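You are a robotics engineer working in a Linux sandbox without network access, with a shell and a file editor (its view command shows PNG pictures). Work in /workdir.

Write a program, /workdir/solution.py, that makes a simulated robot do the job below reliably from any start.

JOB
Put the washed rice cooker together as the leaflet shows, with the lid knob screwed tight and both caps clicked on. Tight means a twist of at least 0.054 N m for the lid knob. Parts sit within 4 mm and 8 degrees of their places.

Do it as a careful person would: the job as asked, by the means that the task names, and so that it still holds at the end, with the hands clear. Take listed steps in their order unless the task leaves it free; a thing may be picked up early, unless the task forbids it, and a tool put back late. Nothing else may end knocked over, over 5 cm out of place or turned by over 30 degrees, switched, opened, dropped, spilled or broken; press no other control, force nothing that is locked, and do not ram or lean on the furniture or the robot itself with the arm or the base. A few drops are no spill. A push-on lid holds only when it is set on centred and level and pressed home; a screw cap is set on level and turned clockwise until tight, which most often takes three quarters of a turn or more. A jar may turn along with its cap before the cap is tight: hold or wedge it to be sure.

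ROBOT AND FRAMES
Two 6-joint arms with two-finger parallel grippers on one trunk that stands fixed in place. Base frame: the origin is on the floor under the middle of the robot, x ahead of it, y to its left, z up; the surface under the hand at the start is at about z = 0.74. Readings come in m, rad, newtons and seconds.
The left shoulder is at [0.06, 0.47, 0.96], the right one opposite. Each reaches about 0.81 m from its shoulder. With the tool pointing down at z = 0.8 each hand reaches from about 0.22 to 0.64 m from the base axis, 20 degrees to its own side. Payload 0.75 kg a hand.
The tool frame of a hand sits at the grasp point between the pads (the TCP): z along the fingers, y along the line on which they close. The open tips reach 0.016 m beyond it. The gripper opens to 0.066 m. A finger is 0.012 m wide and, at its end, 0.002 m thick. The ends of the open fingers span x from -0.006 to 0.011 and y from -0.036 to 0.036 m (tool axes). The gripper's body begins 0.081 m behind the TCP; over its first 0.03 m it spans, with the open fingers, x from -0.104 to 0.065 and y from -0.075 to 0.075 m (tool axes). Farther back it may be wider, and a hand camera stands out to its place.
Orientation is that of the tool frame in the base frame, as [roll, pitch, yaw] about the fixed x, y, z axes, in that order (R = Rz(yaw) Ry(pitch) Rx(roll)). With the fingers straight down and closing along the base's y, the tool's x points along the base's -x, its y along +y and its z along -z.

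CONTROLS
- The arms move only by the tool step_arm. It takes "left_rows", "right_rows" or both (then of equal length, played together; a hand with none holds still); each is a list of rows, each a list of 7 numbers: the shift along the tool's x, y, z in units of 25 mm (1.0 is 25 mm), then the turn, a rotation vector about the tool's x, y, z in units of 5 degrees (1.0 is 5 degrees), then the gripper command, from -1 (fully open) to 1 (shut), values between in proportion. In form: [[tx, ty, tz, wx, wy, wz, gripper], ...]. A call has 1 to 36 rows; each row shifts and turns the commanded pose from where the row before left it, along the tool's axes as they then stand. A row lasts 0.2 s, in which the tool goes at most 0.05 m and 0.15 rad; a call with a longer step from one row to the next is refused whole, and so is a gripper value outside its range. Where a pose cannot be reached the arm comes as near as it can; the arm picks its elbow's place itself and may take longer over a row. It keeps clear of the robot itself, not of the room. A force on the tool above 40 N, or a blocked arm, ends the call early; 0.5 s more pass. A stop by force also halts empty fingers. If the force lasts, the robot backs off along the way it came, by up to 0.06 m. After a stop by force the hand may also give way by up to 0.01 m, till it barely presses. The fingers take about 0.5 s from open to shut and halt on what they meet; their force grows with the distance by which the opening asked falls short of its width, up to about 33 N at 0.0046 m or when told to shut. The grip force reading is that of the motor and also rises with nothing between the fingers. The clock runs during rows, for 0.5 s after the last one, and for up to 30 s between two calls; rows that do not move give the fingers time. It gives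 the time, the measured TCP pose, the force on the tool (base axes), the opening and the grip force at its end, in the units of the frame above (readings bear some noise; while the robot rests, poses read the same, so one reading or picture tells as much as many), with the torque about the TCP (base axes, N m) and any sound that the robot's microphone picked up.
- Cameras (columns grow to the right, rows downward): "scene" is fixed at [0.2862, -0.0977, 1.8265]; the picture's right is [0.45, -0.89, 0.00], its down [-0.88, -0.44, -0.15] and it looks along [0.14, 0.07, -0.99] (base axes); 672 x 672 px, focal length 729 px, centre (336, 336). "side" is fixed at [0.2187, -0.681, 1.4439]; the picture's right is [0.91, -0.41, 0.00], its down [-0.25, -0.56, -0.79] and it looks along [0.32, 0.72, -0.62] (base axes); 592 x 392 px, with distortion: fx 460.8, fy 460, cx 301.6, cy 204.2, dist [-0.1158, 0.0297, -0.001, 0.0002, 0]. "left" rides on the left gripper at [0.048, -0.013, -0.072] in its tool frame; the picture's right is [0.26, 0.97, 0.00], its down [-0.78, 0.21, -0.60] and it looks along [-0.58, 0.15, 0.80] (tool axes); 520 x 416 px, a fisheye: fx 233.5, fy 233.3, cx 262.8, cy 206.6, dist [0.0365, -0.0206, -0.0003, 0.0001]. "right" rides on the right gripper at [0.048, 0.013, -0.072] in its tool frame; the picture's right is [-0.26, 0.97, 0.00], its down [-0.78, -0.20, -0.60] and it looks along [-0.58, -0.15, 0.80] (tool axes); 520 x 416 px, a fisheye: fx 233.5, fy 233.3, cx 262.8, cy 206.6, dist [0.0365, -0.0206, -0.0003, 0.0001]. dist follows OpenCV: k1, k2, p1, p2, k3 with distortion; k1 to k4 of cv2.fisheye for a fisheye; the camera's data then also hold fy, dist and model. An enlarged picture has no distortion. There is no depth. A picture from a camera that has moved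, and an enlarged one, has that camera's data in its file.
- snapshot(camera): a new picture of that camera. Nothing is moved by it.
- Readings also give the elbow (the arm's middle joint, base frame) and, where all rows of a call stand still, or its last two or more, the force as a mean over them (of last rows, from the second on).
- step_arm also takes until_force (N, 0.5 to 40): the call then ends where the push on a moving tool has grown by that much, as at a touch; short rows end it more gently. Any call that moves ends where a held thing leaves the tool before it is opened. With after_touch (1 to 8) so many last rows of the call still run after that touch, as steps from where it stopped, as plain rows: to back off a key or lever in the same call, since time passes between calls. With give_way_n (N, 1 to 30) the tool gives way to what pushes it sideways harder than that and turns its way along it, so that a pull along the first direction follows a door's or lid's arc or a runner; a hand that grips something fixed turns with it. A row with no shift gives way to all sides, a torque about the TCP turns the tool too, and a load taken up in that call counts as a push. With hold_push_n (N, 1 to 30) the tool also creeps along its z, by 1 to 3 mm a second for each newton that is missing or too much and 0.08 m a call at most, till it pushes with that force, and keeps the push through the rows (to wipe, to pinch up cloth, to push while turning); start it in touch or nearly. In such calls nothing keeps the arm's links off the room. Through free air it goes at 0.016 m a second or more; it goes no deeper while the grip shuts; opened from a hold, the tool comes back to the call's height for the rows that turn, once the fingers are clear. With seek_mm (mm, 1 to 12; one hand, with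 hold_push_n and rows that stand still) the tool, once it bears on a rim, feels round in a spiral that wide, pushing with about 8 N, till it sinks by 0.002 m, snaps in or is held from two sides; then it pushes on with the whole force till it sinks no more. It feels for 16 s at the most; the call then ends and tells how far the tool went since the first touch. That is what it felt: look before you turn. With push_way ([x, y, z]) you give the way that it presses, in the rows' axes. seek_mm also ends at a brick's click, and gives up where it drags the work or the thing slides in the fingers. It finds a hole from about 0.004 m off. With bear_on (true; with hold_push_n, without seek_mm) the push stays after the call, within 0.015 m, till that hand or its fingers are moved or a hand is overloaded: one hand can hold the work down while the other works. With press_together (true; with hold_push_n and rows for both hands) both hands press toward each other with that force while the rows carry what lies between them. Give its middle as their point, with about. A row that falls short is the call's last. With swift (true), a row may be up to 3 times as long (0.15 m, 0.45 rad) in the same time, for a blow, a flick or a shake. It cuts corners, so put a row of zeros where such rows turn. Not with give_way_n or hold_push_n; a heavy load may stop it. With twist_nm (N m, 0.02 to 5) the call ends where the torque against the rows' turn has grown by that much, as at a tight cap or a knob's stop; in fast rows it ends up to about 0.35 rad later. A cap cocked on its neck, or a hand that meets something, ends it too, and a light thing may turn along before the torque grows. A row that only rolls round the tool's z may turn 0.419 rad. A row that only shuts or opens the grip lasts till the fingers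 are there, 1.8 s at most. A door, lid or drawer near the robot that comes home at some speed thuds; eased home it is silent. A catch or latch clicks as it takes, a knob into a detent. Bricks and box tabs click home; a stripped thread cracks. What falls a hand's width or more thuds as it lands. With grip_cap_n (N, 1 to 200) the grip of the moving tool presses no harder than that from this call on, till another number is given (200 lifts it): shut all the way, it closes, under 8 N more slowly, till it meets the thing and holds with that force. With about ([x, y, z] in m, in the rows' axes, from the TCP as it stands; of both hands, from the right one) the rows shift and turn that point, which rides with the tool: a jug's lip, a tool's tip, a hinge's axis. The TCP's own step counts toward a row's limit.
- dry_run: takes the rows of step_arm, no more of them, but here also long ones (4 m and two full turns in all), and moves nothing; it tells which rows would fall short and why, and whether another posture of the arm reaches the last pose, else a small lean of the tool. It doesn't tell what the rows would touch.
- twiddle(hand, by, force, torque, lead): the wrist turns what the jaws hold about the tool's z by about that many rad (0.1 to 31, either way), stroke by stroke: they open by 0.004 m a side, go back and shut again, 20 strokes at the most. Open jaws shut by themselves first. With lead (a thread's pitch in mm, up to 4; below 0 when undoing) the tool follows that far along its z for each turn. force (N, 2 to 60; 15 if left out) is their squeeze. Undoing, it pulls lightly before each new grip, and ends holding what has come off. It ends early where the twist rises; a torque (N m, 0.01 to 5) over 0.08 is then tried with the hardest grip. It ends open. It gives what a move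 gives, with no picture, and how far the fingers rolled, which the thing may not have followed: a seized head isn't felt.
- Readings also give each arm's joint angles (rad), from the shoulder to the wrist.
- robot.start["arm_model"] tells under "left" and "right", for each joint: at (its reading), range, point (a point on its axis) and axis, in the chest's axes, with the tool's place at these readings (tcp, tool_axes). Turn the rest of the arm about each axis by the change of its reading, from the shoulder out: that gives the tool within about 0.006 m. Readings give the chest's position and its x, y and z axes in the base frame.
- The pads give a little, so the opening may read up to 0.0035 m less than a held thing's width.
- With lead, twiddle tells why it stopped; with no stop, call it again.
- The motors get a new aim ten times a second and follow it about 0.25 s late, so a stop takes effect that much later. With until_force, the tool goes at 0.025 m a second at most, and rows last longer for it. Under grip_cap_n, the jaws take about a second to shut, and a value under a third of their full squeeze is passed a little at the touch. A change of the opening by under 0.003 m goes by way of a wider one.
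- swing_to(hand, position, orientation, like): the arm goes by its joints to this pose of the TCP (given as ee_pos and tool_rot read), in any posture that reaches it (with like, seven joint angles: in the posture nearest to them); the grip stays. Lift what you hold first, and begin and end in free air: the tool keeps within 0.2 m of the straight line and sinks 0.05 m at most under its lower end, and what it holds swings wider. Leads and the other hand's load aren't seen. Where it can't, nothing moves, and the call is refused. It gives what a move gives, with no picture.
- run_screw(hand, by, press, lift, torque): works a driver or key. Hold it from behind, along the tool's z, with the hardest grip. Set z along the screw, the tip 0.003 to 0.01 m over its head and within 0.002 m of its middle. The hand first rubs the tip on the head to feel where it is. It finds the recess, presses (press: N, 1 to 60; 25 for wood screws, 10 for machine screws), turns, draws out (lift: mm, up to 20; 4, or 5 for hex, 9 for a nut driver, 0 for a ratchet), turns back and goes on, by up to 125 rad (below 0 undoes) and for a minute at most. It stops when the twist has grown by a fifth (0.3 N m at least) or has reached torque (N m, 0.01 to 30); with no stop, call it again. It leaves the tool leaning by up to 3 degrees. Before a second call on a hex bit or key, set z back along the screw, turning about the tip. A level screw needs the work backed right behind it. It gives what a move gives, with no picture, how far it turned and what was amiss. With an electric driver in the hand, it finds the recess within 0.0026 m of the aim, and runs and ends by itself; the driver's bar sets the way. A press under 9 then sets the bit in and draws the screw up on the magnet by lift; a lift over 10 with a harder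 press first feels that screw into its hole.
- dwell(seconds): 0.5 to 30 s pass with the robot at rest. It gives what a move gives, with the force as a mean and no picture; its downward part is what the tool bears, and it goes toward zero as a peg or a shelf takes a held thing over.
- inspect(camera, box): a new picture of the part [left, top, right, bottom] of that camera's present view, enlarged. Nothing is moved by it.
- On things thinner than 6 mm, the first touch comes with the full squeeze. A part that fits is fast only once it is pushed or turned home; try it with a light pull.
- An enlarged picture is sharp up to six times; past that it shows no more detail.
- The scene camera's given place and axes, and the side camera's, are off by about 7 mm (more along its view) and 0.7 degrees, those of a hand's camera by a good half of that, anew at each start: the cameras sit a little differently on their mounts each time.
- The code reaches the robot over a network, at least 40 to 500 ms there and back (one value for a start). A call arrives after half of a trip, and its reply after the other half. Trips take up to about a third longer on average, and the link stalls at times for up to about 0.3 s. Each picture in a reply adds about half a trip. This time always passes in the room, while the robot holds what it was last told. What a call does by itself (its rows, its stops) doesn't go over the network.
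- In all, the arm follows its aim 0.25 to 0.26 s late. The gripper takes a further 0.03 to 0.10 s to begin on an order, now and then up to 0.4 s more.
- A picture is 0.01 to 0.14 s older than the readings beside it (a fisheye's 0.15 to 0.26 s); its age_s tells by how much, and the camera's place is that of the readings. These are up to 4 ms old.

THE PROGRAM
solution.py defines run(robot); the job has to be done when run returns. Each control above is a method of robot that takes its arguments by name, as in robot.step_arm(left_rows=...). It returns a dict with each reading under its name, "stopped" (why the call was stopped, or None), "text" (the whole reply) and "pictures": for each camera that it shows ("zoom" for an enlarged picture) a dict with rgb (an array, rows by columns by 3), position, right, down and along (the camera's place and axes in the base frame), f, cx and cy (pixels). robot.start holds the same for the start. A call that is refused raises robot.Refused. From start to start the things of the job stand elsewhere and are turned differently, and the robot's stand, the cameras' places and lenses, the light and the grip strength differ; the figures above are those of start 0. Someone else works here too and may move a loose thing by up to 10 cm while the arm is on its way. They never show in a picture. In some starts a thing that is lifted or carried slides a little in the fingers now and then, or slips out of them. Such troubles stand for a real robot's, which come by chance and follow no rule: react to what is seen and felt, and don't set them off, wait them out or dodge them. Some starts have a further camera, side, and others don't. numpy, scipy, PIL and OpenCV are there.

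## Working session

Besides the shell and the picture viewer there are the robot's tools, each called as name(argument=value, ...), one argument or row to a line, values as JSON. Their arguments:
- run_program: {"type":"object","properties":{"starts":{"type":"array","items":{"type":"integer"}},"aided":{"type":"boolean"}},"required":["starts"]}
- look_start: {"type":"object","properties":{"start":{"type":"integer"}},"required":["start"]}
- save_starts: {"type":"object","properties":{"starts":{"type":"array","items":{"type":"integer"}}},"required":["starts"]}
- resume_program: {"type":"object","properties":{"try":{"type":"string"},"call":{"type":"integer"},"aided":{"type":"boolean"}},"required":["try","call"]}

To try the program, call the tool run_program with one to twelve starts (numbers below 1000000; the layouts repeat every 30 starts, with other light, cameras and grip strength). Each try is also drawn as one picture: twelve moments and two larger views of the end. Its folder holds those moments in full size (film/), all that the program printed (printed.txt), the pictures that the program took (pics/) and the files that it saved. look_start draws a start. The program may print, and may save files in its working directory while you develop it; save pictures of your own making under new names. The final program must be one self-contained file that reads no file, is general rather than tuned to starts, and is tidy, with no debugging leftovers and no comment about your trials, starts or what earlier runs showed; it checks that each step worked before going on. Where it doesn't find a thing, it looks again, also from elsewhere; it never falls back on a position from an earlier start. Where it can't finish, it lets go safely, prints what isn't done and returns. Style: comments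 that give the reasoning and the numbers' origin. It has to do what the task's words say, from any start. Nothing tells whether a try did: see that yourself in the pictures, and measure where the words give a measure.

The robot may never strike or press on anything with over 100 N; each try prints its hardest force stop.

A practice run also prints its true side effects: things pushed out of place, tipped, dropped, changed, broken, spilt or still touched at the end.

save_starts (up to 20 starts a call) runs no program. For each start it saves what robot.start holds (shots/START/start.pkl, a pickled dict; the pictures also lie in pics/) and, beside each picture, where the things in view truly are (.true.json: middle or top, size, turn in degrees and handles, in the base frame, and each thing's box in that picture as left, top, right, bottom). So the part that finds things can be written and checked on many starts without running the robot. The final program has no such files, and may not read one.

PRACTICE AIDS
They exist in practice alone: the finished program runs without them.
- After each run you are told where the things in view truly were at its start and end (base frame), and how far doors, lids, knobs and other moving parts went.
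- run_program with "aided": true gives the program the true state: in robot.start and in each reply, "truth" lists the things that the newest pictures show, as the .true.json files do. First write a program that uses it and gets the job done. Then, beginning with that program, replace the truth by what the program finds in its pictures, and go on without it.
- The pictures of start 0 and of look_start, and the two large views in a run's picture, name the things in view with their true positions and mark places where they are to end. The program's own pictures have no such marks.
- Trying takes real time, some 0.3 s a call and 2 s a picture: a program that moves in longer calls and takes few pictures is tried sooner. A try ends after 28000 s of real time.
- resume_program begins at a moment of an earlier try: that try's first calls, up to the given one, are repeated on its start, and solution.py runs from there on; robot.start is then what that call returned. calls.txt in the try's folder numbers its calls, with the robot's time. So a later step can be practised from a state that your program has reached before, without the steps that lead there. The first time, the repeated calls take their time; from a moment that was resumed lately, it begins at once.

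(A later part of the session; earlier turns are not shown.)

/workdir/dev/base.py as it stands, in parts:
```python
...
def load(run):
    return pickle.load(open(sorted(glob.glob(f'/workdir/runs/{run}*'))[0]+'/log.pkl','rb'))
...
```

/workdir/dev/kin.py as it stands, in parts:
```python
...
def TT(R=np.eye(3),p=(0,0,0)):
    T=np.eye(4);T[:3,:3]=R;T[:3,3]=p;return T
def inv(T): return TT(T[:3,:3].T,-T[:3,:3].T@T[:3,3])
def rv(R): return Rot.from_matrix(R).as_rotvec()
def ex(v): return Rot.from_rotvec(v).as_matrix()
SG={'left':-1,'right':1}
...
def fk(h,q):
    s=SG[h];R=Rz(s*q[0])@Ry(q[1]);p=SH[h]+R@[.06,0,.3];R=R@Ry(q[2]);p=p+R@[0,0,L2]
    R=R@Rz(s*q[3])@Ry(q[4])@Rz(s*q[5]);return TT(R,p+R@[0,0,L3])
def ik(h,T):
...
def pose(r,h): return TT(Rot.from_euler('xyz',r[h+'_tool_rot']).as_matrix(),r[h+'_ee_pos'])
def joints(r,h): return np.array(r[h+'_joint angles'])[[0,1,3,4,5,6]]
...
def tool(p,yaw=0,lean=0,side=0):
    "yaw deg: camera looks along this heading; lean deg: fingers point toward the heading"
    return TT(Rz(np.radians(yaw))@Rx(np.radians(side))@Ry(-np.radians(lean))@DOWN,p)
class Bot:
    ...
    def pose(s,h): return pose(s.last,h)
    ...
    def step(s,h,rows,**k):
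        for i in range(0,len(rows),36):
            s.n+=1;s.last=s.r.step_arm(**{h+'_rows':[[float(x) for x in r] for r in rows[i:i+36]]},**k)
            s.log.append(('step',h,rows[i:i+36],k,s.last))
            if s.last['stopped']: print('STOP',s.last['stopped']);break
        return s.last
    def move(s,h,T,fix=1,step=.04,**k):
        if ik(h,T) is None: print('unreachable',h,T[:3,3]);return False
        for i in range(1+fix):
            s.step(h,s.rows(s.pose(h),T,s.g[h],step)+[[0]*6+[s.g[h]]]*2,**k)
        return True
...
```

```bash
cd /workdir; cat > t9.py <<'E'
import sys;sys.path.insert(0,'dev')
from kin import *
import glob
np.set_printoptions(precision=3,suppress=True,linewidth=170)
def jac(h,q):
    T=fk(h,q);J=[]
    for i in range(6):
        d=q.copy();d[i]+=1e-6;U=fk(h,d);J.append(np.r_[U[:3,3]-T[:3,3],rv(U[:3,:3]@T[:3,:3].T)]/1e-6)
    return np.array(J).T
for run in ('005','006','007'):
    st,log=pickle.load(open(glob.glob(f'runs/{run}*')[0]+'/log.pkl','rb'))
    C={h:pose(st,h) for h in SG};D={h:[] for h in SG}
    for e in log:
        if e[0]!='step': continue
        h=e[1]
        for r in e[2]: C[h]=C[h]@TT(ex(np.array(r[3:6])*np.radians(5)),np.array(r[:3])*.025)
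        r=e[4];qc=ik(h,C[h]);q=ik(h,pose(r,h))
        if qc is None or q is None or 'short' in r['text']: C[h]=pose(r,h);continue
        tau=jac(h,q).T@np.r_[r[h+'_contact_force'],r[h+'_ft_torque']]
        D[h].append(np.r_[qc-q,tau])
    for h in SG:
        A=np.array(D[h])
        if len(A)<6: continue
        print(run,h,len(A))
        for j in range(6):
            p=np.polyfit(A[:,j],A[:,6+j],1);print('  ',j,'k',p.round(2),'res',np.std(np.polyval(p,A[:,j])-A[:,6+j]).round(3),'off range',np.percentile(A[:,j],[5,25,50,75,95])*1e3)
print(r['text'])
E
python3 t9.py
```

```text
005 left 50
   0 k [-44.62  -0.16] res 0.306 off range [-6.226 -4.017 -2.046  1.083  3.765]
   1 k [-0.17  0.4 ] res 0.792 off range [-33.553 -26.873 -10.286   6.086  14.608]
   2 k [-177.04    0.41] res 1.338 off range [-16.24   -5.583   0.766   8.594  16.446]
   3 k [-3.85 -0.02] res 0.125 off range [-8.658 -2.986 -0.566  1.46   4.504]
   4 k [130.42   0.36] res 1.227 off range [-9.335 -5.789 -2.84   0.221  5.01 ]
   5 k [-0.55  0.  ] res 0.027 off range [-6.926 -3.189  1.329  4.236 11.208]
006 left 41
   0 k [-0.67  0.02] res 0.247 off range [-6.38  -2.301  3.01   6.776 13.738]
   1 k [-34.48   0.87] res 1.114 off range [-15.505  -1.905  14.245  28.595  38.711]
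   2 k [-139.36   -0.72] res 1.291 off range [-24.045 -12.508  -6.388   3.317   7.593]
   3 k [-0.31 -0.  ] res 0.116 off range [-44.559 -25.504  -9.5    -2.322  10.357]
   4 k [34.93 -0.17] res 1.014 off range [-6.876  0.447  6.268 10.308 14.417]
   5 k [-0.42  0.01] res 0.028 off range [-8.259  3.382 10.966 24.087 44.425]
006 right 29
   0 k [-25.97   0.03] res 0.262 off range [-6.66  -2.567  0.454  3.76   7.685]
   1 k [-40.1   0.3] res 0.879 off range [-26.653 -19.622   5.075  14.317  19.551]
   2 k [-93.43  -0.33] res 1.186 off range [-21.137 -11.175  -4.651   0.961  10.486]
   3 k [-2.37 -0.  ] res 0.11 off range [-16.916 -10.856  -4.978   1.354   7.573]
   4 k [ 8.4  -0.03] res 0.834 off range [-7.58  -0.198  4.483  7.915 12.643]
   5 k [1.64 0.  ] res 0.02 off range [-7.217 -3.191  3.114  7.234  9.801]
007 left 14
   0 k [116.83  -0.04] res 0.551 off range [-0.524  0.436  1.108  1.973  4.077]
   1 k [-44.9   -0.29] res 0.635 off range [-26.91  -17.91  -15.274 -13.737   9.732]
   2 k [-34.42  -0.85] res 1.169 off range [-9.874 -8.901 -7.455 -5.121  1.303]
   3 k [4.27 0.11] res 0.144 off range [-18.288  -8.875  -7.033  -5.305  -0.915]
   4 k [-144.63   -0.11] res 0.657 off range [-2.917  2.214  3.257  4.208  5.968]
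   5 k [-1.02  0.01] res 0.035 off range [-0.939  1.115  3.531  7.011 14.979]
007 right 12
   0 k [203.69  -0.31] res 0.28 off range [-0.851  0.129  0.509  1.131  2.908]
   1 k [ 1.31 -0.28] res 0.373 off range [ 1.045 12.047 12.819 13.91  16.661]
   2 k [-147.69   -0.34] res 0.768 off range [-14.43   -3.417  -2.973  -2.652   1.09 ]
   3 k [-12.7   -0.16] res 0.123 off range [-17.586 -13.278  -9.564  -8.317  -3.539]
   4 k [-90.46   0.02] res 0.542 off range [-7.657 -5.755 -4.706 -1.869  4.022]
   5 k [-0.89  0.02] res 0.014 off range [ 0.596  4.846  8.099 12.224 13.587]
time: 44.0
left_ee_pos: [0.4192, 0.0499, 1.1003]
left_tool_rot: [3.122, 1.405, 3.126]
left_contact_force: [-3.9, 6.9, -0.5]
left_mean force: [-2.47, 5.98, -0.23]
left_ft_torque: [0.05, -0.07, 0.02]
left_width: 0.066
left_grasp_force: 0.1
left_joint angles: [1.203, 0.368, 0.0, 1.492, -1.506, 1.176, 1.812]
left_elbow: [0.119, 0.318, 1.2191]
right_ee_pos: [0.3504, -0.2014, 1.1174]
right_tool_rot: [-3.129, 0.874, -1.738]
right_contact_force: [-2.7, -0.7, -0.4]
right_mean force: [-2.79, -0.6, -1.39]
right_ft_torque: [-0.03, -0.06, -0.08]
right_width: 0.0658
right_grasp_force: 0.1
right_joint angles: [0.422, -0.234, 0.0, 1.871, 0.801, 1.073, -1.218]
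right_elbow: [0.049, -0.4749, 1.266]
left joints allow a turn about the tool's z of: [4.887, -1.222]
chest position: [-0.0, -0.0, 0.96]
chest axes: [[1.0, 0.0, 0.0], [0.0, 1.0, 0.0], [0.0, 0.0, 1.0]]
```

```bash
cd /workdir; cat > solution.py <<'E'
import sys;sys.path.insert(0,'/workdir/dev')
from kin import *
np.set_printoptions(precision=1,suppress=True,linewidth=170)
def run(robot):
    b=Bot(robot);h='left';C=b.pose(h);L=[]
    def go(qs,hold=2,**k):
        nonlocal C
        rows=[]
        for q in qs:
            T=fk(h,q);D=inv(C)@T;rows.append([*(D[:3,3]/.025),*(rv(D[:3,:3])/np.radians(5)),-1]);C=T
        r=b.step(h,rows+[[0]*6+[-1]]*hold,**k)
        L.append((qs[-1].copy(),ik(h,b.pose(h)),r));return L[-1][1]
    b.move('right',tool([.25,-.4,1.05],45),0)
    q0=ik(h,C);q1=ik(h,tool([.56,.1,.98],-35,35))
    go(np.linspace(q0,q1,16)[1:])
    qc=q1.copy()
    # all joints in small steps up, then down
    for d in [4]*10+[-4]*18+[2]*6+[8]*6+[-1]*4+[-30,30,-60,60,-100,100]:
        qc=qc+d*1e-3;go([qc],hold=0)
    r=robot.dwell(seconds=3);b.last=r;L.append((qc,ik(h,b.pose(h)),r))
    pickle.dump(L,open('L.pkl','wb'))
    print(r['text'])
E
```

```text
(no output)
```

run_program(
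  starts=[1,2],
)

```text
start 1: the program crashed; ended at 43 s after 49 calls; force stops 0; side effects: none; picture: runs/008_start1/film.png
truly, at the start (base frame, m): inner pot middle [0.586, 0.279, 0.789], turned -90.0 degrees; steam basket middle [0.367, 0.26, 0.768], turned 88.0 degrees; cooker lid middle [0.619, -0.143, 0.769], turned -80.0 degrees; drip cup middle [0.35, 0.136, 0.769], turned 101.0 degrees; paddle holder middle [0.499, -0.248, 0.771], turned 86.0 degrees; rice paddle middle [0.406, -0.222, 0.824], turned -90.0 degrees; lid knob middle [0.324, -0.206, 0.756], turned -74.0 degrees; vent cap middle [0.506, -0.089, 0.757], turned -121.0 degrees; switch cap middle [0.33, 0.081, 0.754], turned 55.0 degrees; tamari flask middle [0.366, -0.355, 0.756], turned -87.0 degrees; mirin flask middle [0.441, -0.355, 0.756], turned -94.0 degrees; walnut board middle [0.501, 0.054, 0.761], turned -90.0 degrees; rice cooker middle [0.551, 0.065, 0.802], turned -90.0 degrees; starch packet middle [0.521, -0.353, 0.758], turned -85.0 degrees; sesame tin middle [0.606, -0.31, 0.759], turned -82.0 degrees
truly, at the end (base frame, m): inner pot middle [0.586, 0.279, 0.789], turned -90.0 degrees; steam basket middle [0.367, 0.26, 0.768], turned 88.0 degrees; cooker lid middle [0.619, -0.143, 0.769], turned -80.0 degrees; drip cup middle [0.35, 0.136, 0.769], turned 101.0 degrees; paddle holder middle [0.499, -0.248, 0.771], turned 86.0 degrees; rice paddle middle [0.406, -0.222, 0.824], turned -90.0 degrees; lid knob middle [0.324, -0.206, 0.756], turned -74.0 degrees; vent cap middle [0.506, -0.089, 0.757], turned -121.0 degrees; switch cap middle [0.33, 0.081, 0.754], turned 55.0 degrees; rice cooker middle [0.551, 0.065, 0.802], turned -90.0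 degrees; walnut board middle [0.501, 0.054, 0.761], turned -90.0 degrees; green teacup middle [0.724, 0.189, 0.773], turned -90.0 degrees; white cruet middle [0.716, 0.269, 0.778], turned -50.0 degrees; tamari flask middle [0.366, -0.355, 0.756], turned -87.0 degrees; brown carton left bottom flap middle [0.386, -0.525, 0.748], turned to 0.0 degrees (shut 90.0, open 0.0); mirin flask middle [0.441, -0.355, 0.756], turned -94.0 degrees
truly, parts that move: brown carton left bottom flap turns from 90 (shut) to 0 (open) degrees: 0 at the start, 0 to 0 on the way, 0 at the end; brown carton front bottom flap turns from 90 (shut) to 0 (open) degrees: 0 at the start, 0 to 0 on the way, 0 at the end; brown carton left wall turns from 90 (shut) to 0 (open) degrees: 2 at the start, 2 to 2 on the way, 2 at the end
Traceback (most recent call last):
  File "solution.py", line 19, in run
    qc=qc+d*1e-3;go([qc],hold=0)
                 ~~^^^^^^^^^^^^^
  File "solution.py", line 11, in go
    r=b.step(h,rows+[[0]*6+[-1]]*hold,**k)
  File "/workdir/dev/kin.py", line 43, in step
    s.n+=1;s.last=s.r.step_arm(**{h+'_rows':[[float(x) for x in r] for r in rows[i:i+36]]},**k)
                  ~~~~~~~~~~~~^^^^^^^^^^^^^^^^^^^^^^^^^^^^^^^^^^^^^^^^^^^^^^^^^^^^^^^^^^^^^^^^^
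Refused: row 1 steps farther than a row can; nothing moved

start 2: the program crashed; ended at 42 s after 49 calls; force stops 0; side effects: none; picture: runs/008_start2/film.png
truly, at the start (base frame, m): inner pot middle [0.586, 0.279, 0.789], turned -90.0 degrees; steam basket middle [0.419, 0.279, 0.768], turned -90.0 degrees; cooker lid middle [0.542, -0.163, 0.769], turned -35.0 degrees; drip cup middle [0.413, -0.013, 0.769], turned -124.0 degrees; paddle holder middle [0.392, -0.063, 0.771], turned -93.0 degrees; rice paddle middle [0.406, -0.222, 0.824], turned -90.0 degrees; lid knob middle [0.324, -0.158, 0.757], turned 102.0 degrees; vent cap middle [0.414, -0.189, 0.757], turned -32.0 degrees; switch cap middle [0.356, 0.08, 0.757], turned 114.0 degrees; walnut board middle [0.501, 0.054, 0.761], turned -90.0 degrees; rice cooker middle [0.551, 0.065, 0.802], turned -90.0 degrees; tamari flask middle [0.366, -0.355, 0.756], turned -87.0 degrees; mirin flask middle [0.441, -0.355, 0.756], turned -94.0 degrees
truly, at the end (base frame, m): inner pot middle [0.586, 0.279, 0.789], turned -90.0 degrees; steam basket middle [0.419, 0.279, 0.768], turned -90.0 degrees; cooker lid middle [0.542, -0.163, 0.769], turned -35.0 degrees; drip cup middle [0.413, -0.013, 0.769], turned -124.0 degrees; paddle holder middle [0.392, -0.063, 0.771], turned -93.0 degrees; rice paddle middle [0.406, -0.222, 0.824], turned -90.0 degrees; lid knob middle [0.324, -0.158, 0.757], turned 102.0 degrees; vent cap middle [0.414, -0.189, 0.757], turned -32.0 degrees; switch cap middle [0.356, 0.08, 0.757], turned 114.0 degrees; rice cooker middle [0.551, 0.065, 0.802], turned -90.0 degrees; walnut board middle [0.501, 0.054, 0.761], turned -90.0 degrees; green teacup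 middle [0.724, 0.189, 0.773], turned -90.0 degrees; white cruet middle [0.716, 0.269, 0.778], turned -50.0 degrees; tamari flask middle [0.366, -0.355, 0.756], turned -87.0 degrees; yellow shaker middle [0.711, 0.339, 0.766], turned -90.0 degrees; brown carton left bottom flap middle [0.386, -0.525, 0.748], turned to 0.0 degrees (shut 90.0, open 0.0)
truly, parts that move: brown carton left bottom flap turns from 90 (shut) to 0 (open) degrees: 0 at the start, 0 to 0 on the way, 0 at the end; brown carton front bottom flap turns from 90 (shut) to 0 (open) degrees: 0 at the start, 0 to 0 on the way, 0 at the end; brown carton left wall turns from 90 (shut) to 0 (open) degrees: 2 at the start, 2 to 2 on the way, 2 at the end
Traceback (most recent call last):
  File "solution.py", line 19, in run
    qc=qc+d*1e-3;go([qc],hold=0)
                 ~~^^^^^^^^^^^^^
  File "solution.py", line 11, in go
    r=b.step(h,rows+[[0]*6+[-1]]*hold,**k)
  File "/workdir/dev/kin.py", line 43, in step
    s.n+=1;s.last=s.r.step_arm(**{h+'_rows':[[float(x) for x in r] for r in rows[i:i+36]]},**k)
                  ~~~~~~~~~~~~^^^^^^^^^^^^^^^^^^^^^^^^^^^^^^^^^^^^^^^^^^^^^^^^^^^^^^^^^^^^^^^^^
Refused: row 1 steps farther than a row can; nothing moved
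```

```bash
cd /workdir; sed -i 's/qc=qc+d\*1e-3;go(\[qc\],hold=0)/n=1+abs(d)\/\/25;go([qc+d*1e-3*(i+1)\/n for i in range(n)],hold=0);qc=qc+d*1e-3/' solution.py; cat > t9.py <<'E'
import sys;sys.path.insert(0,'dev')
from kin import *
import glob
np.set_printoptions(precision=1,suppress=True,linewidth=170,floatmode='fixed')
L=pickle.load(open(sorted(glob.glob('runs/*/L.pkl'))[-1],'rb'))
for qc,q,r in L: print('%5.1f %4.0f'%(r['time'],(qc-L[0][0])[0]*1e3),(q-L[0][0])*1e3,(qc-q)*1e3,np.array(r['left_contact_force']))
E
```

```text
(no output)
```

run_program(
  starts=[1],
)

```text
start 1: the program ran to its end; ended at 52 s after 53 calls; force stops 0; side effects: none; picture: runs/009_start1/film.png
truly, at the start (base frame, m): inner pot middle [0.586, 0.279, 0.789], turned -90.0 degrees; steam basket middle [0.367, 0.26, 0.768], turned 88.0 degrees; cooker lid middle [0.619, -0.143, 0.769], turned -80.0 degrees; drip cup middle [0.35, 0.136, 0.769], turned 101.0 degrees; paddle holder middle [0.499, -0.248, 0.771], turned 86.0 degrees; rice paddle middle [0.406, -0.222, 0.824], turned -90.0 degrees; lid knob middle [0.324, -0.206, 0.756], turned -74.0 degrees; vent cap middle [0.506, -0.089, 0.757], turned -121.0 degrees; switch cap middle [0.33, 0.081, 0.754], turned 55.0 degrees; tamari flask middle [0.366, -0.355, 0.756], turned -87.0 degrees; mirin flask middle [0.441, -0.355, 0.756], turned -94.0 degrees; walnut board middle [0.501, 0.054, 0.761], turned -90.0 degrees; rice cooker middle [0.551, 0.065, 0.802], turned -90.0 degrees; starch packet middle [0.521, -0.353, 0.758], turned -85.0 degrees; sesame tin middle [0.606, -0.31, 0.759], turned -82.0 degrees
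truly, at the end (base frame, m): inner pot middle [0.586, 0.279, 0.789], turned -90.0 degrees; steam basket middle [0.367, 0.26, 0.768], turned 88.0 degrees; cooker lid middle [0.619, -0.143, 0.769], turned -80.0 degrees; drip cup middle [0.35, 0.136, 0.769], turned 101.0 degrees; paddle holder middle [0.499, -0.248, 0.771], turned 86.0 degrees; rice paddle middle [0.406, -0.222, 0.824], turned -90.0 degrees; lid knob middle [0.324, -0.206, 0.756], turned -74.0 degrees; vent cap middle [0.506, -0.089, 0.757], turned -121.0 degrees; switch cap middle [0.33, 0.081, 0.754], turned 55.0 degrees; rice cooker middle [0.551, 0.065, 0.802], turned -90.0 degrees; walnut board middle [0.501, 0.054, 0.761], turned -90.0 degrees; green teacup middle [0.724, 0.189, 0.773], turned -90.0 degrees; white cruet middle [0.716, 0.269, 0.778], turned -50.0 degrees; tamari flask middle [0.366, -0.355, 0.756], turned -87.0 degrees; brown carton left bottom flap middle [0.386, -0.525, 0.748], turned to 0.0 degrees (shut 90.0, open 0.0); yellow shaker middle [0.711, 0.339, 0.766], turned -90.0 degrees
truly, parts that move: brown carton left bottom flap turns from 90 (shut) to 0 (open) degrees: 0 at the start, 0 to 0 on the way, 0 at the end; brown carton front bottom flap turns from 90 (shut) to 0 (open) degrees: 0 at the start, 0 to 0 on the way, 0 at the end; brown carton left wall turns from 90 (shut) to 0 (open) degrees: 2 at the start, 2 to 2 on the way, 2 at the end
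time: 51.6
left_ee_pos: [0.5423, 0.0925, 0.9571]
left_tool_rot: [-3.096, 0.551, 2.559]
left_contact_force: [-0.8, 0.3, 0.7]
left_mean force: [0.18, 0.1, 1.69]
left_ft_torque: [-0.05, -0.16, -0.03]
left_width: 0.066
left_grasp_force: 0.1
left_joint angles: [0.663, 0.572, 0.0, 1.176, 0.003, 0.841, 0.065]
left_elbow: [0.227, 0.339, 1.1801]
right_ee_pos: [0.25, -0.4012, 1.0486]
right_tool_rot: [3.135, 0.005, -2.361]
right_contact_force: [0.3, 0.2, 0.3]
right_mean force: [1.23, 0.61, -0.14]
right_ft_torque: [0.0, 0.02, -0.04]
right_width: 0.066
right_grasp_force: 0.1
right_joint angles: [0.34, -0.524, 0.0, 2.098, 0.007, 1.566, -0.44]
right_elbow: [-0.0329, -0.5031, 1.25]
chest position: [-0.0, -0.0, 0.96]
chest axes: [[1.0, 0.0, 0.0], [0.0, 1.0, 0.0], [0.0, 0.0, 1.0]]
```

```bash
cd /workdir; python3 t9.py
```

```text
  6.4    0 [ 1.6 -4.6  0.2  9.8 10.9  1.5] [ -1.6   4.6  -0.2  -9.8 -10.9  -1.5] [-7.6  5.2 -0.3]
  7.1    4 [ 1.5 -3.8  1.4 14.9  5.7 -0.4] [  2.5   7.8   2.6 -10.9  -1.7   4.4] [-0.6  0.2  0.9]
  7.9    8 [ 3.4 -3.1 10.1 15.2  8.2  2.9] [ 4.6 11.1 -2.1 -7.2 -0.2  5.1] [-4.8  3.4 -0.4]
  8.7   12 [ 4.6  0.3 10.0 23.0 11.6  4.7] [  7.4  11.7   2.0 -11.0   0.4   7.3] [-2.0  1.7  0.5]
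  9.4   16 [ 9.4  8.8 11.0 25.9 18.7  7.3] [ 6.6  7.2  5.0 -9.9 -2.7  8.7] [-3.8  3.5  0.1]
 10.2   20 [12.7 10.0 19.1 31.4 20.1 11.1] [  7.3  10.0   0.9 -11.4  -0.1   8.9] [ 1.9 -1.0  2.6]
 10.9   24 [17.9 16.5 25.2 31.8 24.2 15.9] [ 6.1  7.5 -1.2 -7.8 -0.2  8.1] [-6.3  4.3 -0.4]
 11.7   28 [23.0 18.1 29.6 32.8 24.9 21.6] [ 5.0  9.9 -1.6 -4.8  3.1  6.4] [-0.2  0.2  2.5]
 12.5   32 [28.1 20.4 35.8 40.3 26.6 26.0] [ 3.9 11.6 -3.8 -8.3  5.4  6.0] [ 0.9 -0.6  2.2]
 13.3   36 [31.8 26.6 35.0 41.9 34.9 28.9] [ 4.2  9.4  1.0 -5.9  1.1  7.1] [-1.3  1.0  1.4]
 14.0   40 [35.7 31.9 40.9 46.9 37.0 34.1] [ 4.3  8.1 -0.9 -6.9  3.0  5.9] [-3.4  4.0  0.1]
 14.8   36 [35.9 33.2 41.7 48.0 40.8 33.1] [  0.1   2.8  -5.7 -12.0  -4.8   2.9] [-6.9  4.6 -1.0]
 15.6   32 [32.7 34.0 38.6 42.4 33.9 29.8] [ -0.7  -2.0  -6.6 -10.4  -1.9   2.2] [-3.9  2.4 -0.2]
 16.3   28 [27.0 33.4 30.8 41.1 32.7 23.4] [  1.0  -5.4  -2.8 -13.1  -4.7   4.6] [-5.8  5.0 -2.3]
 17.1   24 [24.7 34.3 27.7 36.9 31.3 22.2] [ -0.7 -10.3  -3.7 -12.9  -7.3   1.8] [-1.9  2.2 -1.9]
 17.9   20 [19.2 33.0 29.2 35.3 24.5 17.3] [  0.8 -13.0  -9.2 -15.3  -4.5   2.7] [-3.5  3.7 -1.1]
 18.7   16 [16.0 32.8 18.2 29.2 24.2 15.5] [ -0.0 -16.8  -2.2 -13.2  -8.2   0.5] [-4.4  3.2 -2.4]
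 19.5   12 [12.4 34.1 14.1 23.4 23.4 12.6] [ -0.4 -22.1  -2.1 -11.4 -11.4  -0.6] [-2.2  2.1 -2.8]
 20.3    8 [ 7.9 32.2 15.8 19.7  9.0  6.6] [  0.1 -24.2  -7.8 -11.7  -1.0   1.4] [ 4.0 -2.3 -1.0]
 21.0    4 [ 3.5 32.4  7.4 18.4  8.4  0.1] [  0.5 -28.4  -3.4 -14.4  -4.4   3.9] [-1.2  0.5 -3.3]
 21.8    0 [ 1.3 31.1  5.3 13.2  8.0 -1.8] [ -1.3 -31.1  -5.3 -13.2  -8.0   1.8] [-0.4  0.5 -3.3]
 22.6   -4 [-3.4 29.8  1.7 10.4  5.1 -6.5] [ -0.6 -33.8  -5.7 -14.4  -9.1   2.5] [ 1.8 -1.8 -2.3]
 23.3   -8 [-5.0 29.7 -0.7  5.1 -6.2 -6.9] [ -3.0 -37.7  -7.3 -13.1  -1.8  -1.1] [ 2.4 -3.8 -2.0]
 24.1  -12 [-10.1  25.0  -2.1   2.7  -9.2 -13.7] [ -1.9 -37.0  -9.9 -14.7  -2.8   1.7] [ 1.0 -1.7 -3.0]
 24.9  -16 [-16.1  24.3  -8.8   0.7 -10.8 -20.6] [  0.1 -40.3  -7.2 -16.7  -5.2   4.6] [ 0.2 -0.8 -3.1]
 25.6  -20 [-20.9  21.4 -18.9  -4.8 -11.9 -24.1] [  0.9 -41.4  -1.1 -15.2  -8.1   4.1] [ 1.3 -0.6 -3.4]
 26.4  -24 [-24.2  13.7 -18.9  -7.8 -16.2 -28.6] [  0.2 -37.7  -5.1 -16.2  -7.8   4.6] [ 2.6 -3.1 -1.9]
 27.1  -28 [-26.8   6.9 -20.8 -12.9 -24.6 -29.2] [ -1.2 -34.9  -7.2 -15.1  -3.4   1.2] [ 4.4 -2.5 -2.3]
 28.0  -32 [-29.4   5.2 -23.3 -22.4 -24.7 -31.8] [ -2.6 -37.2  -8.7  -9.6  -7.3  -0.2] [ 1.6 -2.2 -1.7]
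 28.9  -30 [-30.8   3.8 -22.7 -18.8 -29.0 -33.6] [  0.8 -33.8  -7.3 -11.2  -1.0   3.6] [ 3.4 -2.7 -1.6]
 29.6  -28 [-31.3   3.8 -24.3 -13.6 -27.5 -36.8] [  3.3 -31.8  -3.7 -14.4  -0.5   8.8] [ 2.9 -2.0 -1.6]
 30.4  -26 [-30.1   4.0 -24.8 -14.6 -27.0 -35.3] [  4.1 -30.0  -1.2 -11.4   1.0   9.3] [ 1.6 -0.4 -2.1]
 31.2  -24 [-29.6   2.8 -23.6 -15.0 -22.1 -34.8] [  5.6 -26.8  -0.4  -9.0  -1.9  10.8] [ 1.9 -0.7 -1.9]
 31.9  -22 [-27.5   3.9 -25.4 -17.1 -21.2 -30.1] [  5.5 -25.9   3.4  -4.9  -0.8   8.1] [ 2.1 -0.9 -2.6]
 32.7  -20 [-26.8   3.5 -25.9  -8.7 -16.1 -30.7] [  6.8 -23.5   5.9 -11.3  -3.9  10.7] [ 2.9 -2.0 -1.4]
 33.5  -12 [-18.1   2.8 -12.4  -1.9 -13.7 -22.1] [  6.1 -14.8   0.4 -10.1   1.7  10.1] [ 6.1 -4.4  1.7]
 34.2   -4 [-7.7  3.3 -5.5  2.0 -7.0 -9.1] [ 3.7 -7.3  1.5 -6.0  3.0  5.1] [ 4.5 -2.6  0.6]
 35.0    4 [-0.9  3.1  1.3  8.4  0.2 -2.0] [ 4.9  0.9  2.7 -4.4  3.8  6.0] [ 3.4 -1.8  2.0]
 35.8   12 [ 7.4  3.8 15.9 18.2  7.4  6.2] [ 4.6  8.2 -3.9 -6.2  4.6  5.8] [ 1.8 -1.8  1.9]
 36.5   20 [18.3 10.5 14.0 21.3 20.0 18.1] [ 1.7  9.5  6.0 -1.3  0.0  1.9] [-0.2  0.2  2.3]
 37.3   28 [25.1 17.8 25.6 35.5 23.9 24.0] [ 2.9 10.2  2.4 -7.5  4.1  4.0] [-1.1  1.5  1.2]
 38.1   27 [25.2 19.3 26.0 36.7 28.8 24.5] [ 1.8  7.7  1.0 -9.7 -1.8  2.5] [-3.2  2.5  1.0]
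 38.9   26 [24.7 19.6 25.9 38.6 30.6 23.0] [  1.3   6.4   0.1 -12.6  -4.6   3.0] [-6.3  4.3 -0.9]
 39.7   25 [24.2 20.1 24.3 39.4 29.7 21.1] [  0.8   4.9   0.7 -14.4  -4.7   3.9] [ 0.8 -0.5  2.4]
 40.5   24 [22.8 19.3 26.4 38.8 25.5 20.1] [  1.2   4.7  -2.4 -14.8  -1.5   3.9] [-1.8  0.7  0.4]
 41.5   -6 [-4.4 18.6 -6.0  9.6 13.0 -7.1] [ -1.6 -24.6  -0.0 -15.6 -19.0   1.1] [-1.0  0.1 -2.3]
 42.5   24 [18.0 17.5 24.3 34.1 22.0 16.1] [  6.0   6.5  -0.3 -10.1   2.0   7.9] [ 3.5 -2.3  1.4]
 43.7  -36 [-35.7   6.3 -37.6 -18.2 -23.7 -35.6] [ -0.3 -42.3   1.6 -17.8 -12.3  -0.4] [ 0.7 -1.0 -3.0]
 44.8   24 [17.8 18.0  8.3 29.8 29.9 15.1] [ 6.2  6.0 15.7 -5.8 -5.9  8.9] [-0.7  0.1  1.5]
 46.5  -76 [-76.6 -39.5 -60.1 -58.9 -80.1 -76.3] [  0.6 -36.5 -15.9 -17.1   4.1   0.3] [ 0.4 -0.7 -3.1]
 48.1   24 [19.8  8.9 35.4 27.9  7.6 21.2] [  4.2  15.1 -11.4  -3.9  16.4   2.8] [ 0.1 -0.7  1.2]
 51.6   24 [20.0 10.5 37.7 29.6  9.6 22.3] [  4.0  13.5 -13.7  -5.6  14.4   1.7] [-0.8  0.3  0.7]
```

```bash
cd /workdir; cat > t9.py <<'E'
import sys;sys.path.insert(0,'dev')
from kin import *
import glob
np.set_printoptions(precision=1,suppress=True,linewidth=170,floatmode='fixed')
L=pickle.load(open(sorted(glob.glob('runs/*/L.pkl'))[-1],'rb'))
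E=[]
for qc,q,r in L:
    j=joints(r,'left');T=fk('left',j);P=pose(r,'left');C=fk('left',qc);E.append(np.r_[T[:3,3]-P[:3,3],rv(T[:3,:3]@P[:3,:3].T)]*1e3)
    print('%4.0f'%((qc-L[0][0])[0]*1e3),((qc-j)*1e3).round().astype(int),((C-P)[:3,3]*1e3))
print(np.mean(E,0),np.std(E,0))
E
python3 t9.py
```

```text
   0 [ -3   2   1  -9 -13  -2] [ 3.0  0.8 -1.5]
   4 [ 3  6  4 -9 -4  3] [-0.1  0.1 -5.7]
   8 [ 5  8  1 -8 -2  6] [-0.5 -1.8 -6.0]
  12 [  7   9   5 -13  -1  10] [-2.1 -2.1 -8.1]
  16 [ 6  4  9 -9 -6  8] [-2.0 -1.7 -6.1]
  20 [  7   8   2 -12  -2  11] [-1.8 -2.1 -6.5]
  24 [ 6  5  3 -8 -3  9] [-1.4 -2.2 -4.1]
  28 [ 4  8  0 -4  1  6] [-1.7 -1.7 -5.7]
  32 [ 5 10 -3 -9  5  7] [-0.9 -0.7 -6.1]
  36 [ 4  9  1 -5  2  6] [-1.5 -0.9 -6.2]
  40 [ 4  6  1 -8  3  8] [-1.4 -0.9 -4.9]
  36 [  0   0  -3 -12  -8   4] [2.8 0.1 1.0]
  32 [  0  -4  -5 -10  -4   3] [2.7 0.4 4.0]
  28 [  1  -8   0 -14  -8   6] [2.0 0.1 4.9]
  24 [ -1 -12  -3 -13  -8   2] [3.2 0.5 8.5]
  20 [  2 -16  -7 -15  -9   4] [ 3.5 -0.4 12.1]
  16 [  1 -18   0 -14  -9   3] [ 2.8  0.4 12.1]
  12 [  1 -22  -2 -13 -11   1] [ 3.1  0.1 15.7]
   8 [  0 -26  -5 -12  -3   2] [ 2.5  0.2 18.2]
   4 [ -1 -30  -2 -14  -7   3] [ 2.1  0.7 19.5]
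   0 [ -1 -33  -2 -13 -11   1] [ 3.4  0.9 22.4]
  -4 [ -2 -37  -1 -15 -12   2] [ 3.3  0.6 24.4]
  -8 [ -4 -39  -5 -14  -4   0] [ 3.2  2.3 26.8]
 -12 [ -3 -39  -7 -13  -4   0] [ 3.3  1.7 27.6]
 -16 [ -1 -42  -6 -15  -8   3] [ 2.4  1.1 28.9]
 -20 [  2 -44   2 -15 -12   6] [ 1.2  1.1 27.5]
 -24 [ -1 -41  -2 -16 -11   5] [ 2.0  1.2 26.9]
 -28 [ -1 -38  -4 -16  -6   3] [ 2.1  2.1 25.5]
 -32 [ -2 -40  -6 -12  -8   2] [ 2.6  1.8 28.1]
 -30 [  0 -36  -4 -11  -5   6] [ 0.7  0.9 24.6]
 -28 [  2 -34  -2 -13  -1   8] [-0.4  0.3 21.8]
 -26 [  4 -32   1  -9  -1   8] [-1.5 -0.1 19.4]
 -24 [  5 -30   3  -9  -6  10] [-1.8 -1.5 17.4]
 -22 [  5 -27   5  -7  -4   9] [-2.8 -1.4 15.0]
 -20 [  7 -25   7 -10  -5  11] [-2.6 -1.4 12.8]
 -12 [  6 -17   3  -9  -2  10] [-2.0 -1.4  8.9]
  -4 [ 4 -9  3 -5  2  6] [-1.6 -0.6  3.6]
   4 [ 5 -2  5 -4  0  5] [-2.4 -1.2 -2.1]
  12 [ 4  6 -1 -6  2  6] [-1.1 -1.6 -4.0]
  20 [ 2  8  6 -2  0  2] [-1.5  0.1 -8.2]
  28 [ 3  9  3 -7  3  5] [-1.5  0.3 -7.6]
  27 [  2   7   2 -12  -3   4] [ 0.2  0.3 -4.9]
  26 [  1   6   1 -13  -4   3] [ 1.2  0.4 -3.5]
  25 [  1   5   0 -14  -5   2] [ 1.5  1.0 -2.8]
  24 [  0   4  -1 -15  -3   2] [ 1.5  0.7 -1.8]
  -6 [ -2 -26   1 -15 -21   2] [ 4.1  1.0 17.5]
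  24 [  6   4   4 -10  -3   9] [-1.6 -1.5 -4.1]
 -36 [  0 -44   4 -17 -14  -2] [ 1.2  2.4 27.8]
  24 [ 7  5 18 -6 -8 11] [-3.8 -0.8 -9.4]
 -76 [  2 -39 -14 -17   2   0] [-0.5  2.7 30.2]
  24 [ 4 12 -8 -4 13  4] [-1.5 -1.4 -6.4]
  24 [  4  11 -11  -4  13   2] [-0.6 -1.6 -4.3]
[ 0.2 -0.2 -0.2  0.8  0.4 -0.6] [0.3 0.4 0.4 1.1 1.0 1.0]
```

```bash
cd /workdir; wc -l t?.py; cat t8.py; echo ------; cat t7.py | head -70
```

```text
   14 t1.py
   15 t2.py
   33 t3.py
   32 t4.py
   49 t5.py
   35 t6.py
   34 t7.py
   12 t8.py
   10 t9.py
  234 total
import sys;sys.path.insert(0,'dev')
from base import *
import kin
for run in ('005',):
    st,log=load(run);h='left'
    C=rpose(st,h);C[:3,:3]=kin.DOWN;out=[];qp=None
    for e in log:
        if e[0]!='step' or e[1]!=h: continue
        for r in e[2]: C=C@frame(turn(np.array(r[3:6])*5*DEG),np.array(r[:3])*.025)
        q=kin.ik(h,rpose(e[4],h));qc=kin.ik(h,C)
        if qp is not None: print((qc-qp)*1e3,(qc-q)*1e3,e[4]['left_contact_force'])
        qp=qc
------
import sys;sys.path.insert(0,'dev')
from base import *
import kin
from scipy.optimize import least_squares
D=[d for d in pickle.load(open('dev/arm.pkl','rb')) if d[1]=='left' and abs(d[2]['left_joint angles'][6])<3]
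h='left'
def axes(q):
    s=-1;R0=kin.Rz(s*q[0]);R1=R0@kin.Ry(q[1]);p1=kin.SH[h];p2=p1+R1@[.06,0,.3];R2=R1@kin.Ry(q[2]);p4=p2+R2@[0,0,.3];R3=R2@kin.Rz(s*q[3]);R4=R3@kin.Ry(q[4])
    return np.array([s*Z,R0[:,1],R0[:,1],s*R2[:,2],R3[:,1],s*R4[:,2]]),np.array([p1,p1,p2,p2,p4,p4]),[((p1+p2)/2,.8),((p2+p4)/2,.8),(p4+.08*R4[:,2],.8)]
def grav(q):
    a,p,m=axes(q);t=np.zeros(6)
    for j in range(6):
        for k,(c,w) in enumerate(m):
            if j<[2,4,6][k]: t[j]+=a[j]@np.cross(c-p[j],-9.81*w*Z)
    return t
def feats(d):
    q=kin.joints(d[2],h);a,p,_=axes(q);A=d[3];tcp=A[:3,3]
    J=np.array([np.r_[np.cross(a[j],tcp-p[j]),a[j]] for j in range(6)]).T
    F={'off':J,'grav':(J*grav(q))[:,1:5],'gain':J*q}
    R=A[:3,:3];F['tool']=np.block([[R,0*R],[0*R,R]])
    F['base']=np.array([np.r_[e,0,0,0] for e in np.eye(3)]+[np.r_[np.cross(e,tcp-[.5,0,.75]),e] for e in np.eye(3)]).T
    F['sin']=np.hstack([J*np.sin(q),J*np.cos(q)])
    qp=kin.joints(d[5][0][4],h);F['back']=J*np.sign(q-qp)
    return F
Fs=[feats(d) for d in D];Yv=np.array([gap(d[3],d[4]) for d in D]);W=np.array([1e3]*3+[57.3*3]*3)
for use in (['off','tool'],['off','tool','grav'],['off','tool','grav','base'],['off','tool','grav','base','gain'],['off','tool','grav','base','back'],['off','tool','grav','base','sin']):
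    A=np.array([np.hstack([F[k] for k in use]) for F in Fs])*W[None,:,None];y=Yv*W
    sg={'off':[.05]*6,'tool':[.004]*3+[.007]*3,'grav':[.01]*4,'base':[.001]*3+[.002]*3,'gain':[.02]*6,'back':[.003]*6,'sin':[.01]*12}
    pr=np.diag(np.concatenate([sg[k] for k in use])**-2.)*.3**2
    M=A.reshape(-1,A.shape[2]);x=np.linalg.solve(M.T@M+pr,M.T@y.ravel());r=(y-A@x)/[1,1,1,3,3,3]
    print(use,r.std(0));i=0
    for k in use: n=len(sg[k]);print('    ',k,x[i:i+n]*1e3);i+=n
    if len(use)==3: r3=r
print(r3)
```

```bash
cd /workdir; cat t5.py t6.py | cut -c1-260; python3 -c "
import pickle
s=pickle.load(open('shots/3/start.pkl','rb'));print([k for k in s]);print(s['arm_model']['left']);print({k:v for k,v in s['pictures']['left'].items() if k!='rgb'})
for n in range(0,40,7):
    s=pickle.load(open(f'shots/{n}/start.pkl','rb'));print(s['chest position'],s['left_ee_pos'],s['right_ee_pos'])
"
```

```text
import sys;sys.path.insert(0,'dev')
from ba import *
from types import SimpleNamespace as NS
st,log=load('006')
P={e[7]:e for e in log if e[0]=='pic'}
def tr(n):
    t=[t for t in st['truth'] if t['name']==n][0];return t
def pot(p):
    p=NS(**p);return Shape().lathe([(0,0),(p.r,0,2),(p.r,p.z),(p.R,p.z,0),(p.R,78,0),(p.ri,78,0),(p.ri,p.zf),(0,p.zf)],count=140)
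def basket(p):
    p=NS(**p);return Shape().lathe([(0,0),(p.r,0),(p.r,p.z0),(66,p.z0,0),(66,p.z,0),(p.ri,p.z,0),(p.ri,p.zf),(p.rp,p.zf),(p.rp,36,.8),(0,36)],count=140)
def lid(p):
    p=NS(**p);s=Shape().lathe([(0,0),(55,0),(55,p.z0),(67,p.z0,0),(67,p.z,0),(p.ri,p.z,0),(p.rb,p.zb0),(p.rb,p.zb,0),(0,p.zb)],count=140)
    s.lathe([(p.rs,p.zb-1),(p.rs,38,0.3),(0,38)],count=20)
    s.lathe([(p.rv,p.zv0),(p.rv,p.zv,0),(p.rn,p.zv),(p.rn,p.zn,0.3),(p.rh,p.zn,0),(p.rh,p.zn-5)],at=(p.xv,0),count=30)
    return s
def holder(p):
    p=NS(**p);s=Shape().block(box(-28,28,-p.w,0,0,42),.4,hollow=box(-28+p.t,28-p.t,-p.w+p.t,-p.t,p.f,42),spacing=1)
    return s.block(box(-p.sx,p.sx,0,p.sy,p.z0,p.z1),.4,hollow=box(-p.hx,p.hx,0.01,p.hy,p.z0,p.z1),spacing=1)
def cup(p):
    p=NS(**p);return Shape().block(box(-20,20,-p.w,p.w,0,p.h),.4,hollow=box(-20+p.t,20-p.t,-p.w+p.t,p.w-p.t,p.f,p.h),spacing=1)
def cap(p):
    p=NS(**p);return Shape().block(box(-p.w,p.w,-13,13,0,p.h),.7,hollow=box(-p.a,p.a,-p.b,p.b,0,10),spacing=.7)
def knob(p):
    p=NS(**p);return Shape().lathe([(p.h,10),(p.h,0,0),(16,0,p.r0),(16,p.z,p.r1),(0,p.z)],count=70)
def paddle(p):
    p=NS(**p);s=Shape()
    s.block([[(x,d,z) for x,z in [(-p.w,0),(p.w,0),(p.w,p.z1),(p.h,p.z2),(-p.h,p.z2),(-p.w,p.z1)]] for d in (-p.t,p.t)],2)
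    s.block(box(-p.h,p.h,-p.u,p.u,p.z2-3,145),3)
    return s
rz=lambda d:spin(Z*d*DEG)
J={'pot':(pot,dict(r=62,z=75,R=66,ri=59.5,zf=3),shift([.536,.279,.75]),[(3,),(4,),(82,81),(87,86)]),
'basket':(basket,dict(r=58,z0=19,z=22,ri=55,zf=2,rp=7),shift([.369,.279,.75]),[(5,),(72,71),(77,76)]),
'lid':(lid,dict(z0=6,z=9,ri=55,rb=12,zb0=25,zb=27,rs=2.8,rv=10,zv0=16,zv=27,rn=5,zn=35,rh=2.5,xv=34),shift([.623,-.178,.768])@spin(Y*11*DEG)@rz(183)@shift([0,0,-.019]),[(7,),(8,),(133,132),(138,137)]),
'holder':(holder,dict(w=20,t=2.5,f=3,sx=12,sy=8,z0=0,z1=30,hx=9.3,hy=5.2),shift([.337,-.057,.75])@rz(102)@shift([0,.006,0]),[(11,),(113,112),(118,117),(123,122)]),
'cup':(cup,dict(w=12,h=38,t=2.5,f=3),shift([.352,.161,.75])@rz(126),[(9,),(62,61),(67,66)]),
'cap':(cap,dict(w=7.5,h=14.5,a=1.5,b=7.5),shift([.265,.226,.7475])@rz(-19)@spin(-Y*90*DEG)@shift([0,0,-.00725]),[(19,),(32,),(37,),(42,)]),
'knob':(knob,dict(h=3.3,r0=1,r1=3,z=22),shift([.262,.022,.756])@rz(-90)@spin(Y*90*DEG)@shift([0,0,-.011]),[(15,),(47,),(52,),(57,)]),
'paddle':(paddle,dict(w=23,z1=45,z2=65,h=11,t=3.5,u=4.5),shift([.356,-.222,.752]),[(14,),(143,142),(148,147)]),
}
out=[]
for n in sys.argv[1:]:
    make,par,T,gs=J[n];G=[]
    for ids in gs:
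        vs=[hview(P[i]) for i in ids];hand=P[ids[0]][1] in('left','right');sp=np.array([.012]*3+[.04 if hand or n in('lid','knob','cap') else .012]*3)
        f=locate(vs[:1],make(par),[T],sp,.03,count=5);G.append(dict(views=vs[:1],pose=f.pose,anchor=T,spread=sp))
    print(n,end=' ');par=ba(make,par,G,list(par),(20,20,14,14,10,8,6,4,3,3),psig=3)
    out+=[draw(g['views'][0],[(make(par),g['pose'])],gain=1.3) for g in G]
mont(out,'v/a.png',5,330)
import sys;sys.path.insert(0,'dev')
from models import *
par=json.load(open('dev/cooker.json'));par.update(ox=-65,oy=0,potx=20,poty=225,kx=-147,ky=225,kz=24,zb=20)
T=shift([.516,.054,.75]);G=[];E=[]
for run in ('005','006'):
    st,log=load(run)
    for k,e in enumerate(log):
        if e[0]!='pic' or e[2] is not None: continue
        v=hview(e);C=cooker(par);W=world(par)
        if len(v.edges(C,T)[0])<60: continue
        tcp=rpose(e[4],e[1])
        sp=np.array([.015]*3+[.05]*3);fs=[]
        for r in [np.zeros(3)]+[a*s*3*DEG for a in np.eye(3) for s in(-1,1)]:
            T0=shift(tcp[:3,3])@spin(r)@shift(-tcp[:3,3])@T
            for _,p in slides(v,C,T0,.025,1): fs.append(refine([v],W,p,sp,(14,10,7,5,4,3)))
        f=max(fs,key=lambda f:f.score)
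        g=dict(views=[v],pose=f.pose,anchor=T,spread=sp*3,e=e,run=run,prev=[x for x in log[:k] if x[0]=='step'][-2:],score=f.score)
        if run=='006' and log[k+1][0]=='pic': g['views'].append(hview(log[k+1]))
        G.append(g)
print([round(g['score'],2) for g in G])
G=[g for g in G if g['score']>.3]
P={e[7]:e for e in log if e[0]=='pic'}
for ids in [(21,23,25,27,3,5),(22,24,28,4)]:
    vs=[View(P[i][3]) for i in ids];spr=[.01]*3+[.012]*3
    f=locate(vs,world(par),[T],spr,.025);G.append(dict(views=vs,pose=f.pose,anchor=T,spread=spr,e=None))
par=ba(world,par,G,[k for k in par if k not in('px','zb')],(8,6,4,3,3,3),psig=4)
json.dump(par,open('dev/world.json','w'))
out=[]
for g in G:
    e=g['e']
    if e is None: continue
    A=rpose(e[4],e[1]);B=T@inverse(g['pose'])@A;d=gap(A,B);d[:3]*=1e3;d[3:]/=DEG
    q=np.array(e[4][e[1]+'_joint angles'])[[0,1,3,4,5,6]]
    print(g['run'],e[1][0],e[7],d[:3],d[3:]@A[:3,:3],q,round(refine(g['views'],world(par),g['pose'],[1]*6,(3,)).score,2));out.append((g['run'],e[1],e[4],A,B,g['prev']))
pickle.dump(out,open('dev/arm.pkl','wb'))
['stopped', 'text', 'time', 'left_ee_pos', 'left_tool_rot', 'left_contact_force', 'left_ft_torque', 'left_width', 'left_grasp_force', 'left_joint angles', 'left_elbow', 'right_ee_pos', 'right_tool_rot', 'right_contact_force', 'right_ft_torque', 'right_width', 'right_grasp_force', 'right_joint angles', 'right_elbow', 'chest position', 'chest axes', 'pictures', 'arm_model']
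{'at': [0.89326, 0.23475, 0.0, 1.46259, 0.0007, 1.4563, 0.89134], 'range': [[-3.05433, 3.05433], [-1.81514, 1.22173], [0.0, 0.0], [0.03491, 3.10669], [-3.05433, 3.05433], [-1.8326, 2.19911], [-3.05433, 3.05433]], 'point': [[0.06, 0.47, -0.048], [0.06, 0.47, 0.0], [0.06, 0.47, 0.0], [0.14, 0.3705, 0.2779], [0.2644, 0.2159, 0.2527], [0.3266, 0.1386, 0.2401], [0.3258, 0.1396, 0.1353]], 'axis': [[0.0, 0.0, -1.0], [0.7791, 0.6268, 0.0], [0.0, 0.0, 0.0], [0.7791, 0.6268, 0.0], [-0.6218, 0.7729, 0.1261], [0.7791, 0.6269, -0.0007], [0.008, -0.0089, 0.9999]], 'slides': [False, False, False, False, False, False, False], 'tcp': [0.3251, 0.1404, 0.0404], 'tool_axes': [[-1.0, 0.001, 0.0072], [0.001, 1.0, 0.0089], [-0.0072, 0.0089, -0.9999]]}
{'position': array([0.2778, 0.1262, 1.0724]), 'right': array([-0.255 ,  0.9669,  0.0102]), 'down': array([0.7803, 0.1995, 0.5927]), 'along': array([ 0.571 ,  0.1591, -0.8054]), 'f': 233.5, 'cx': 262.8, 'cy': 206.6, 'fy': 233.3, 'dist': array([ 0.0365, -0.0206, -0.0003,  0.0001]), 'model': 'fisheye', 'age_s': 0.169}
[0.0, -0.0, 0.9601] [0.3063, 0.1779, 1.0885] [0.3423, -0.0918, 1.033]
[-0.0, -0.0001, 0.9601] [0.3152, 0.1621, 1.0553] [0.3249, -0.1406, 0.9998]
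[0.0, -0.0, 0.96] [0.3349, 0.1168, 1.0523] [0.339, -0.1026, 1.0314]
[0.0001, 0.0, 0.9602] [0.3192, 0.1541, 1.0697] [0.3477, -0.0671, 0.9987]
[0.0001, -0.0001, 0.9601] [0.3382, 0.1055, 0.9993] [0.3124, -0.1675, 1.0647]
[0.0, 0.0001, 0.9602] [0.2767, 0.0867, 1.0538] [0.3043, -0.182, 1.1244]
```

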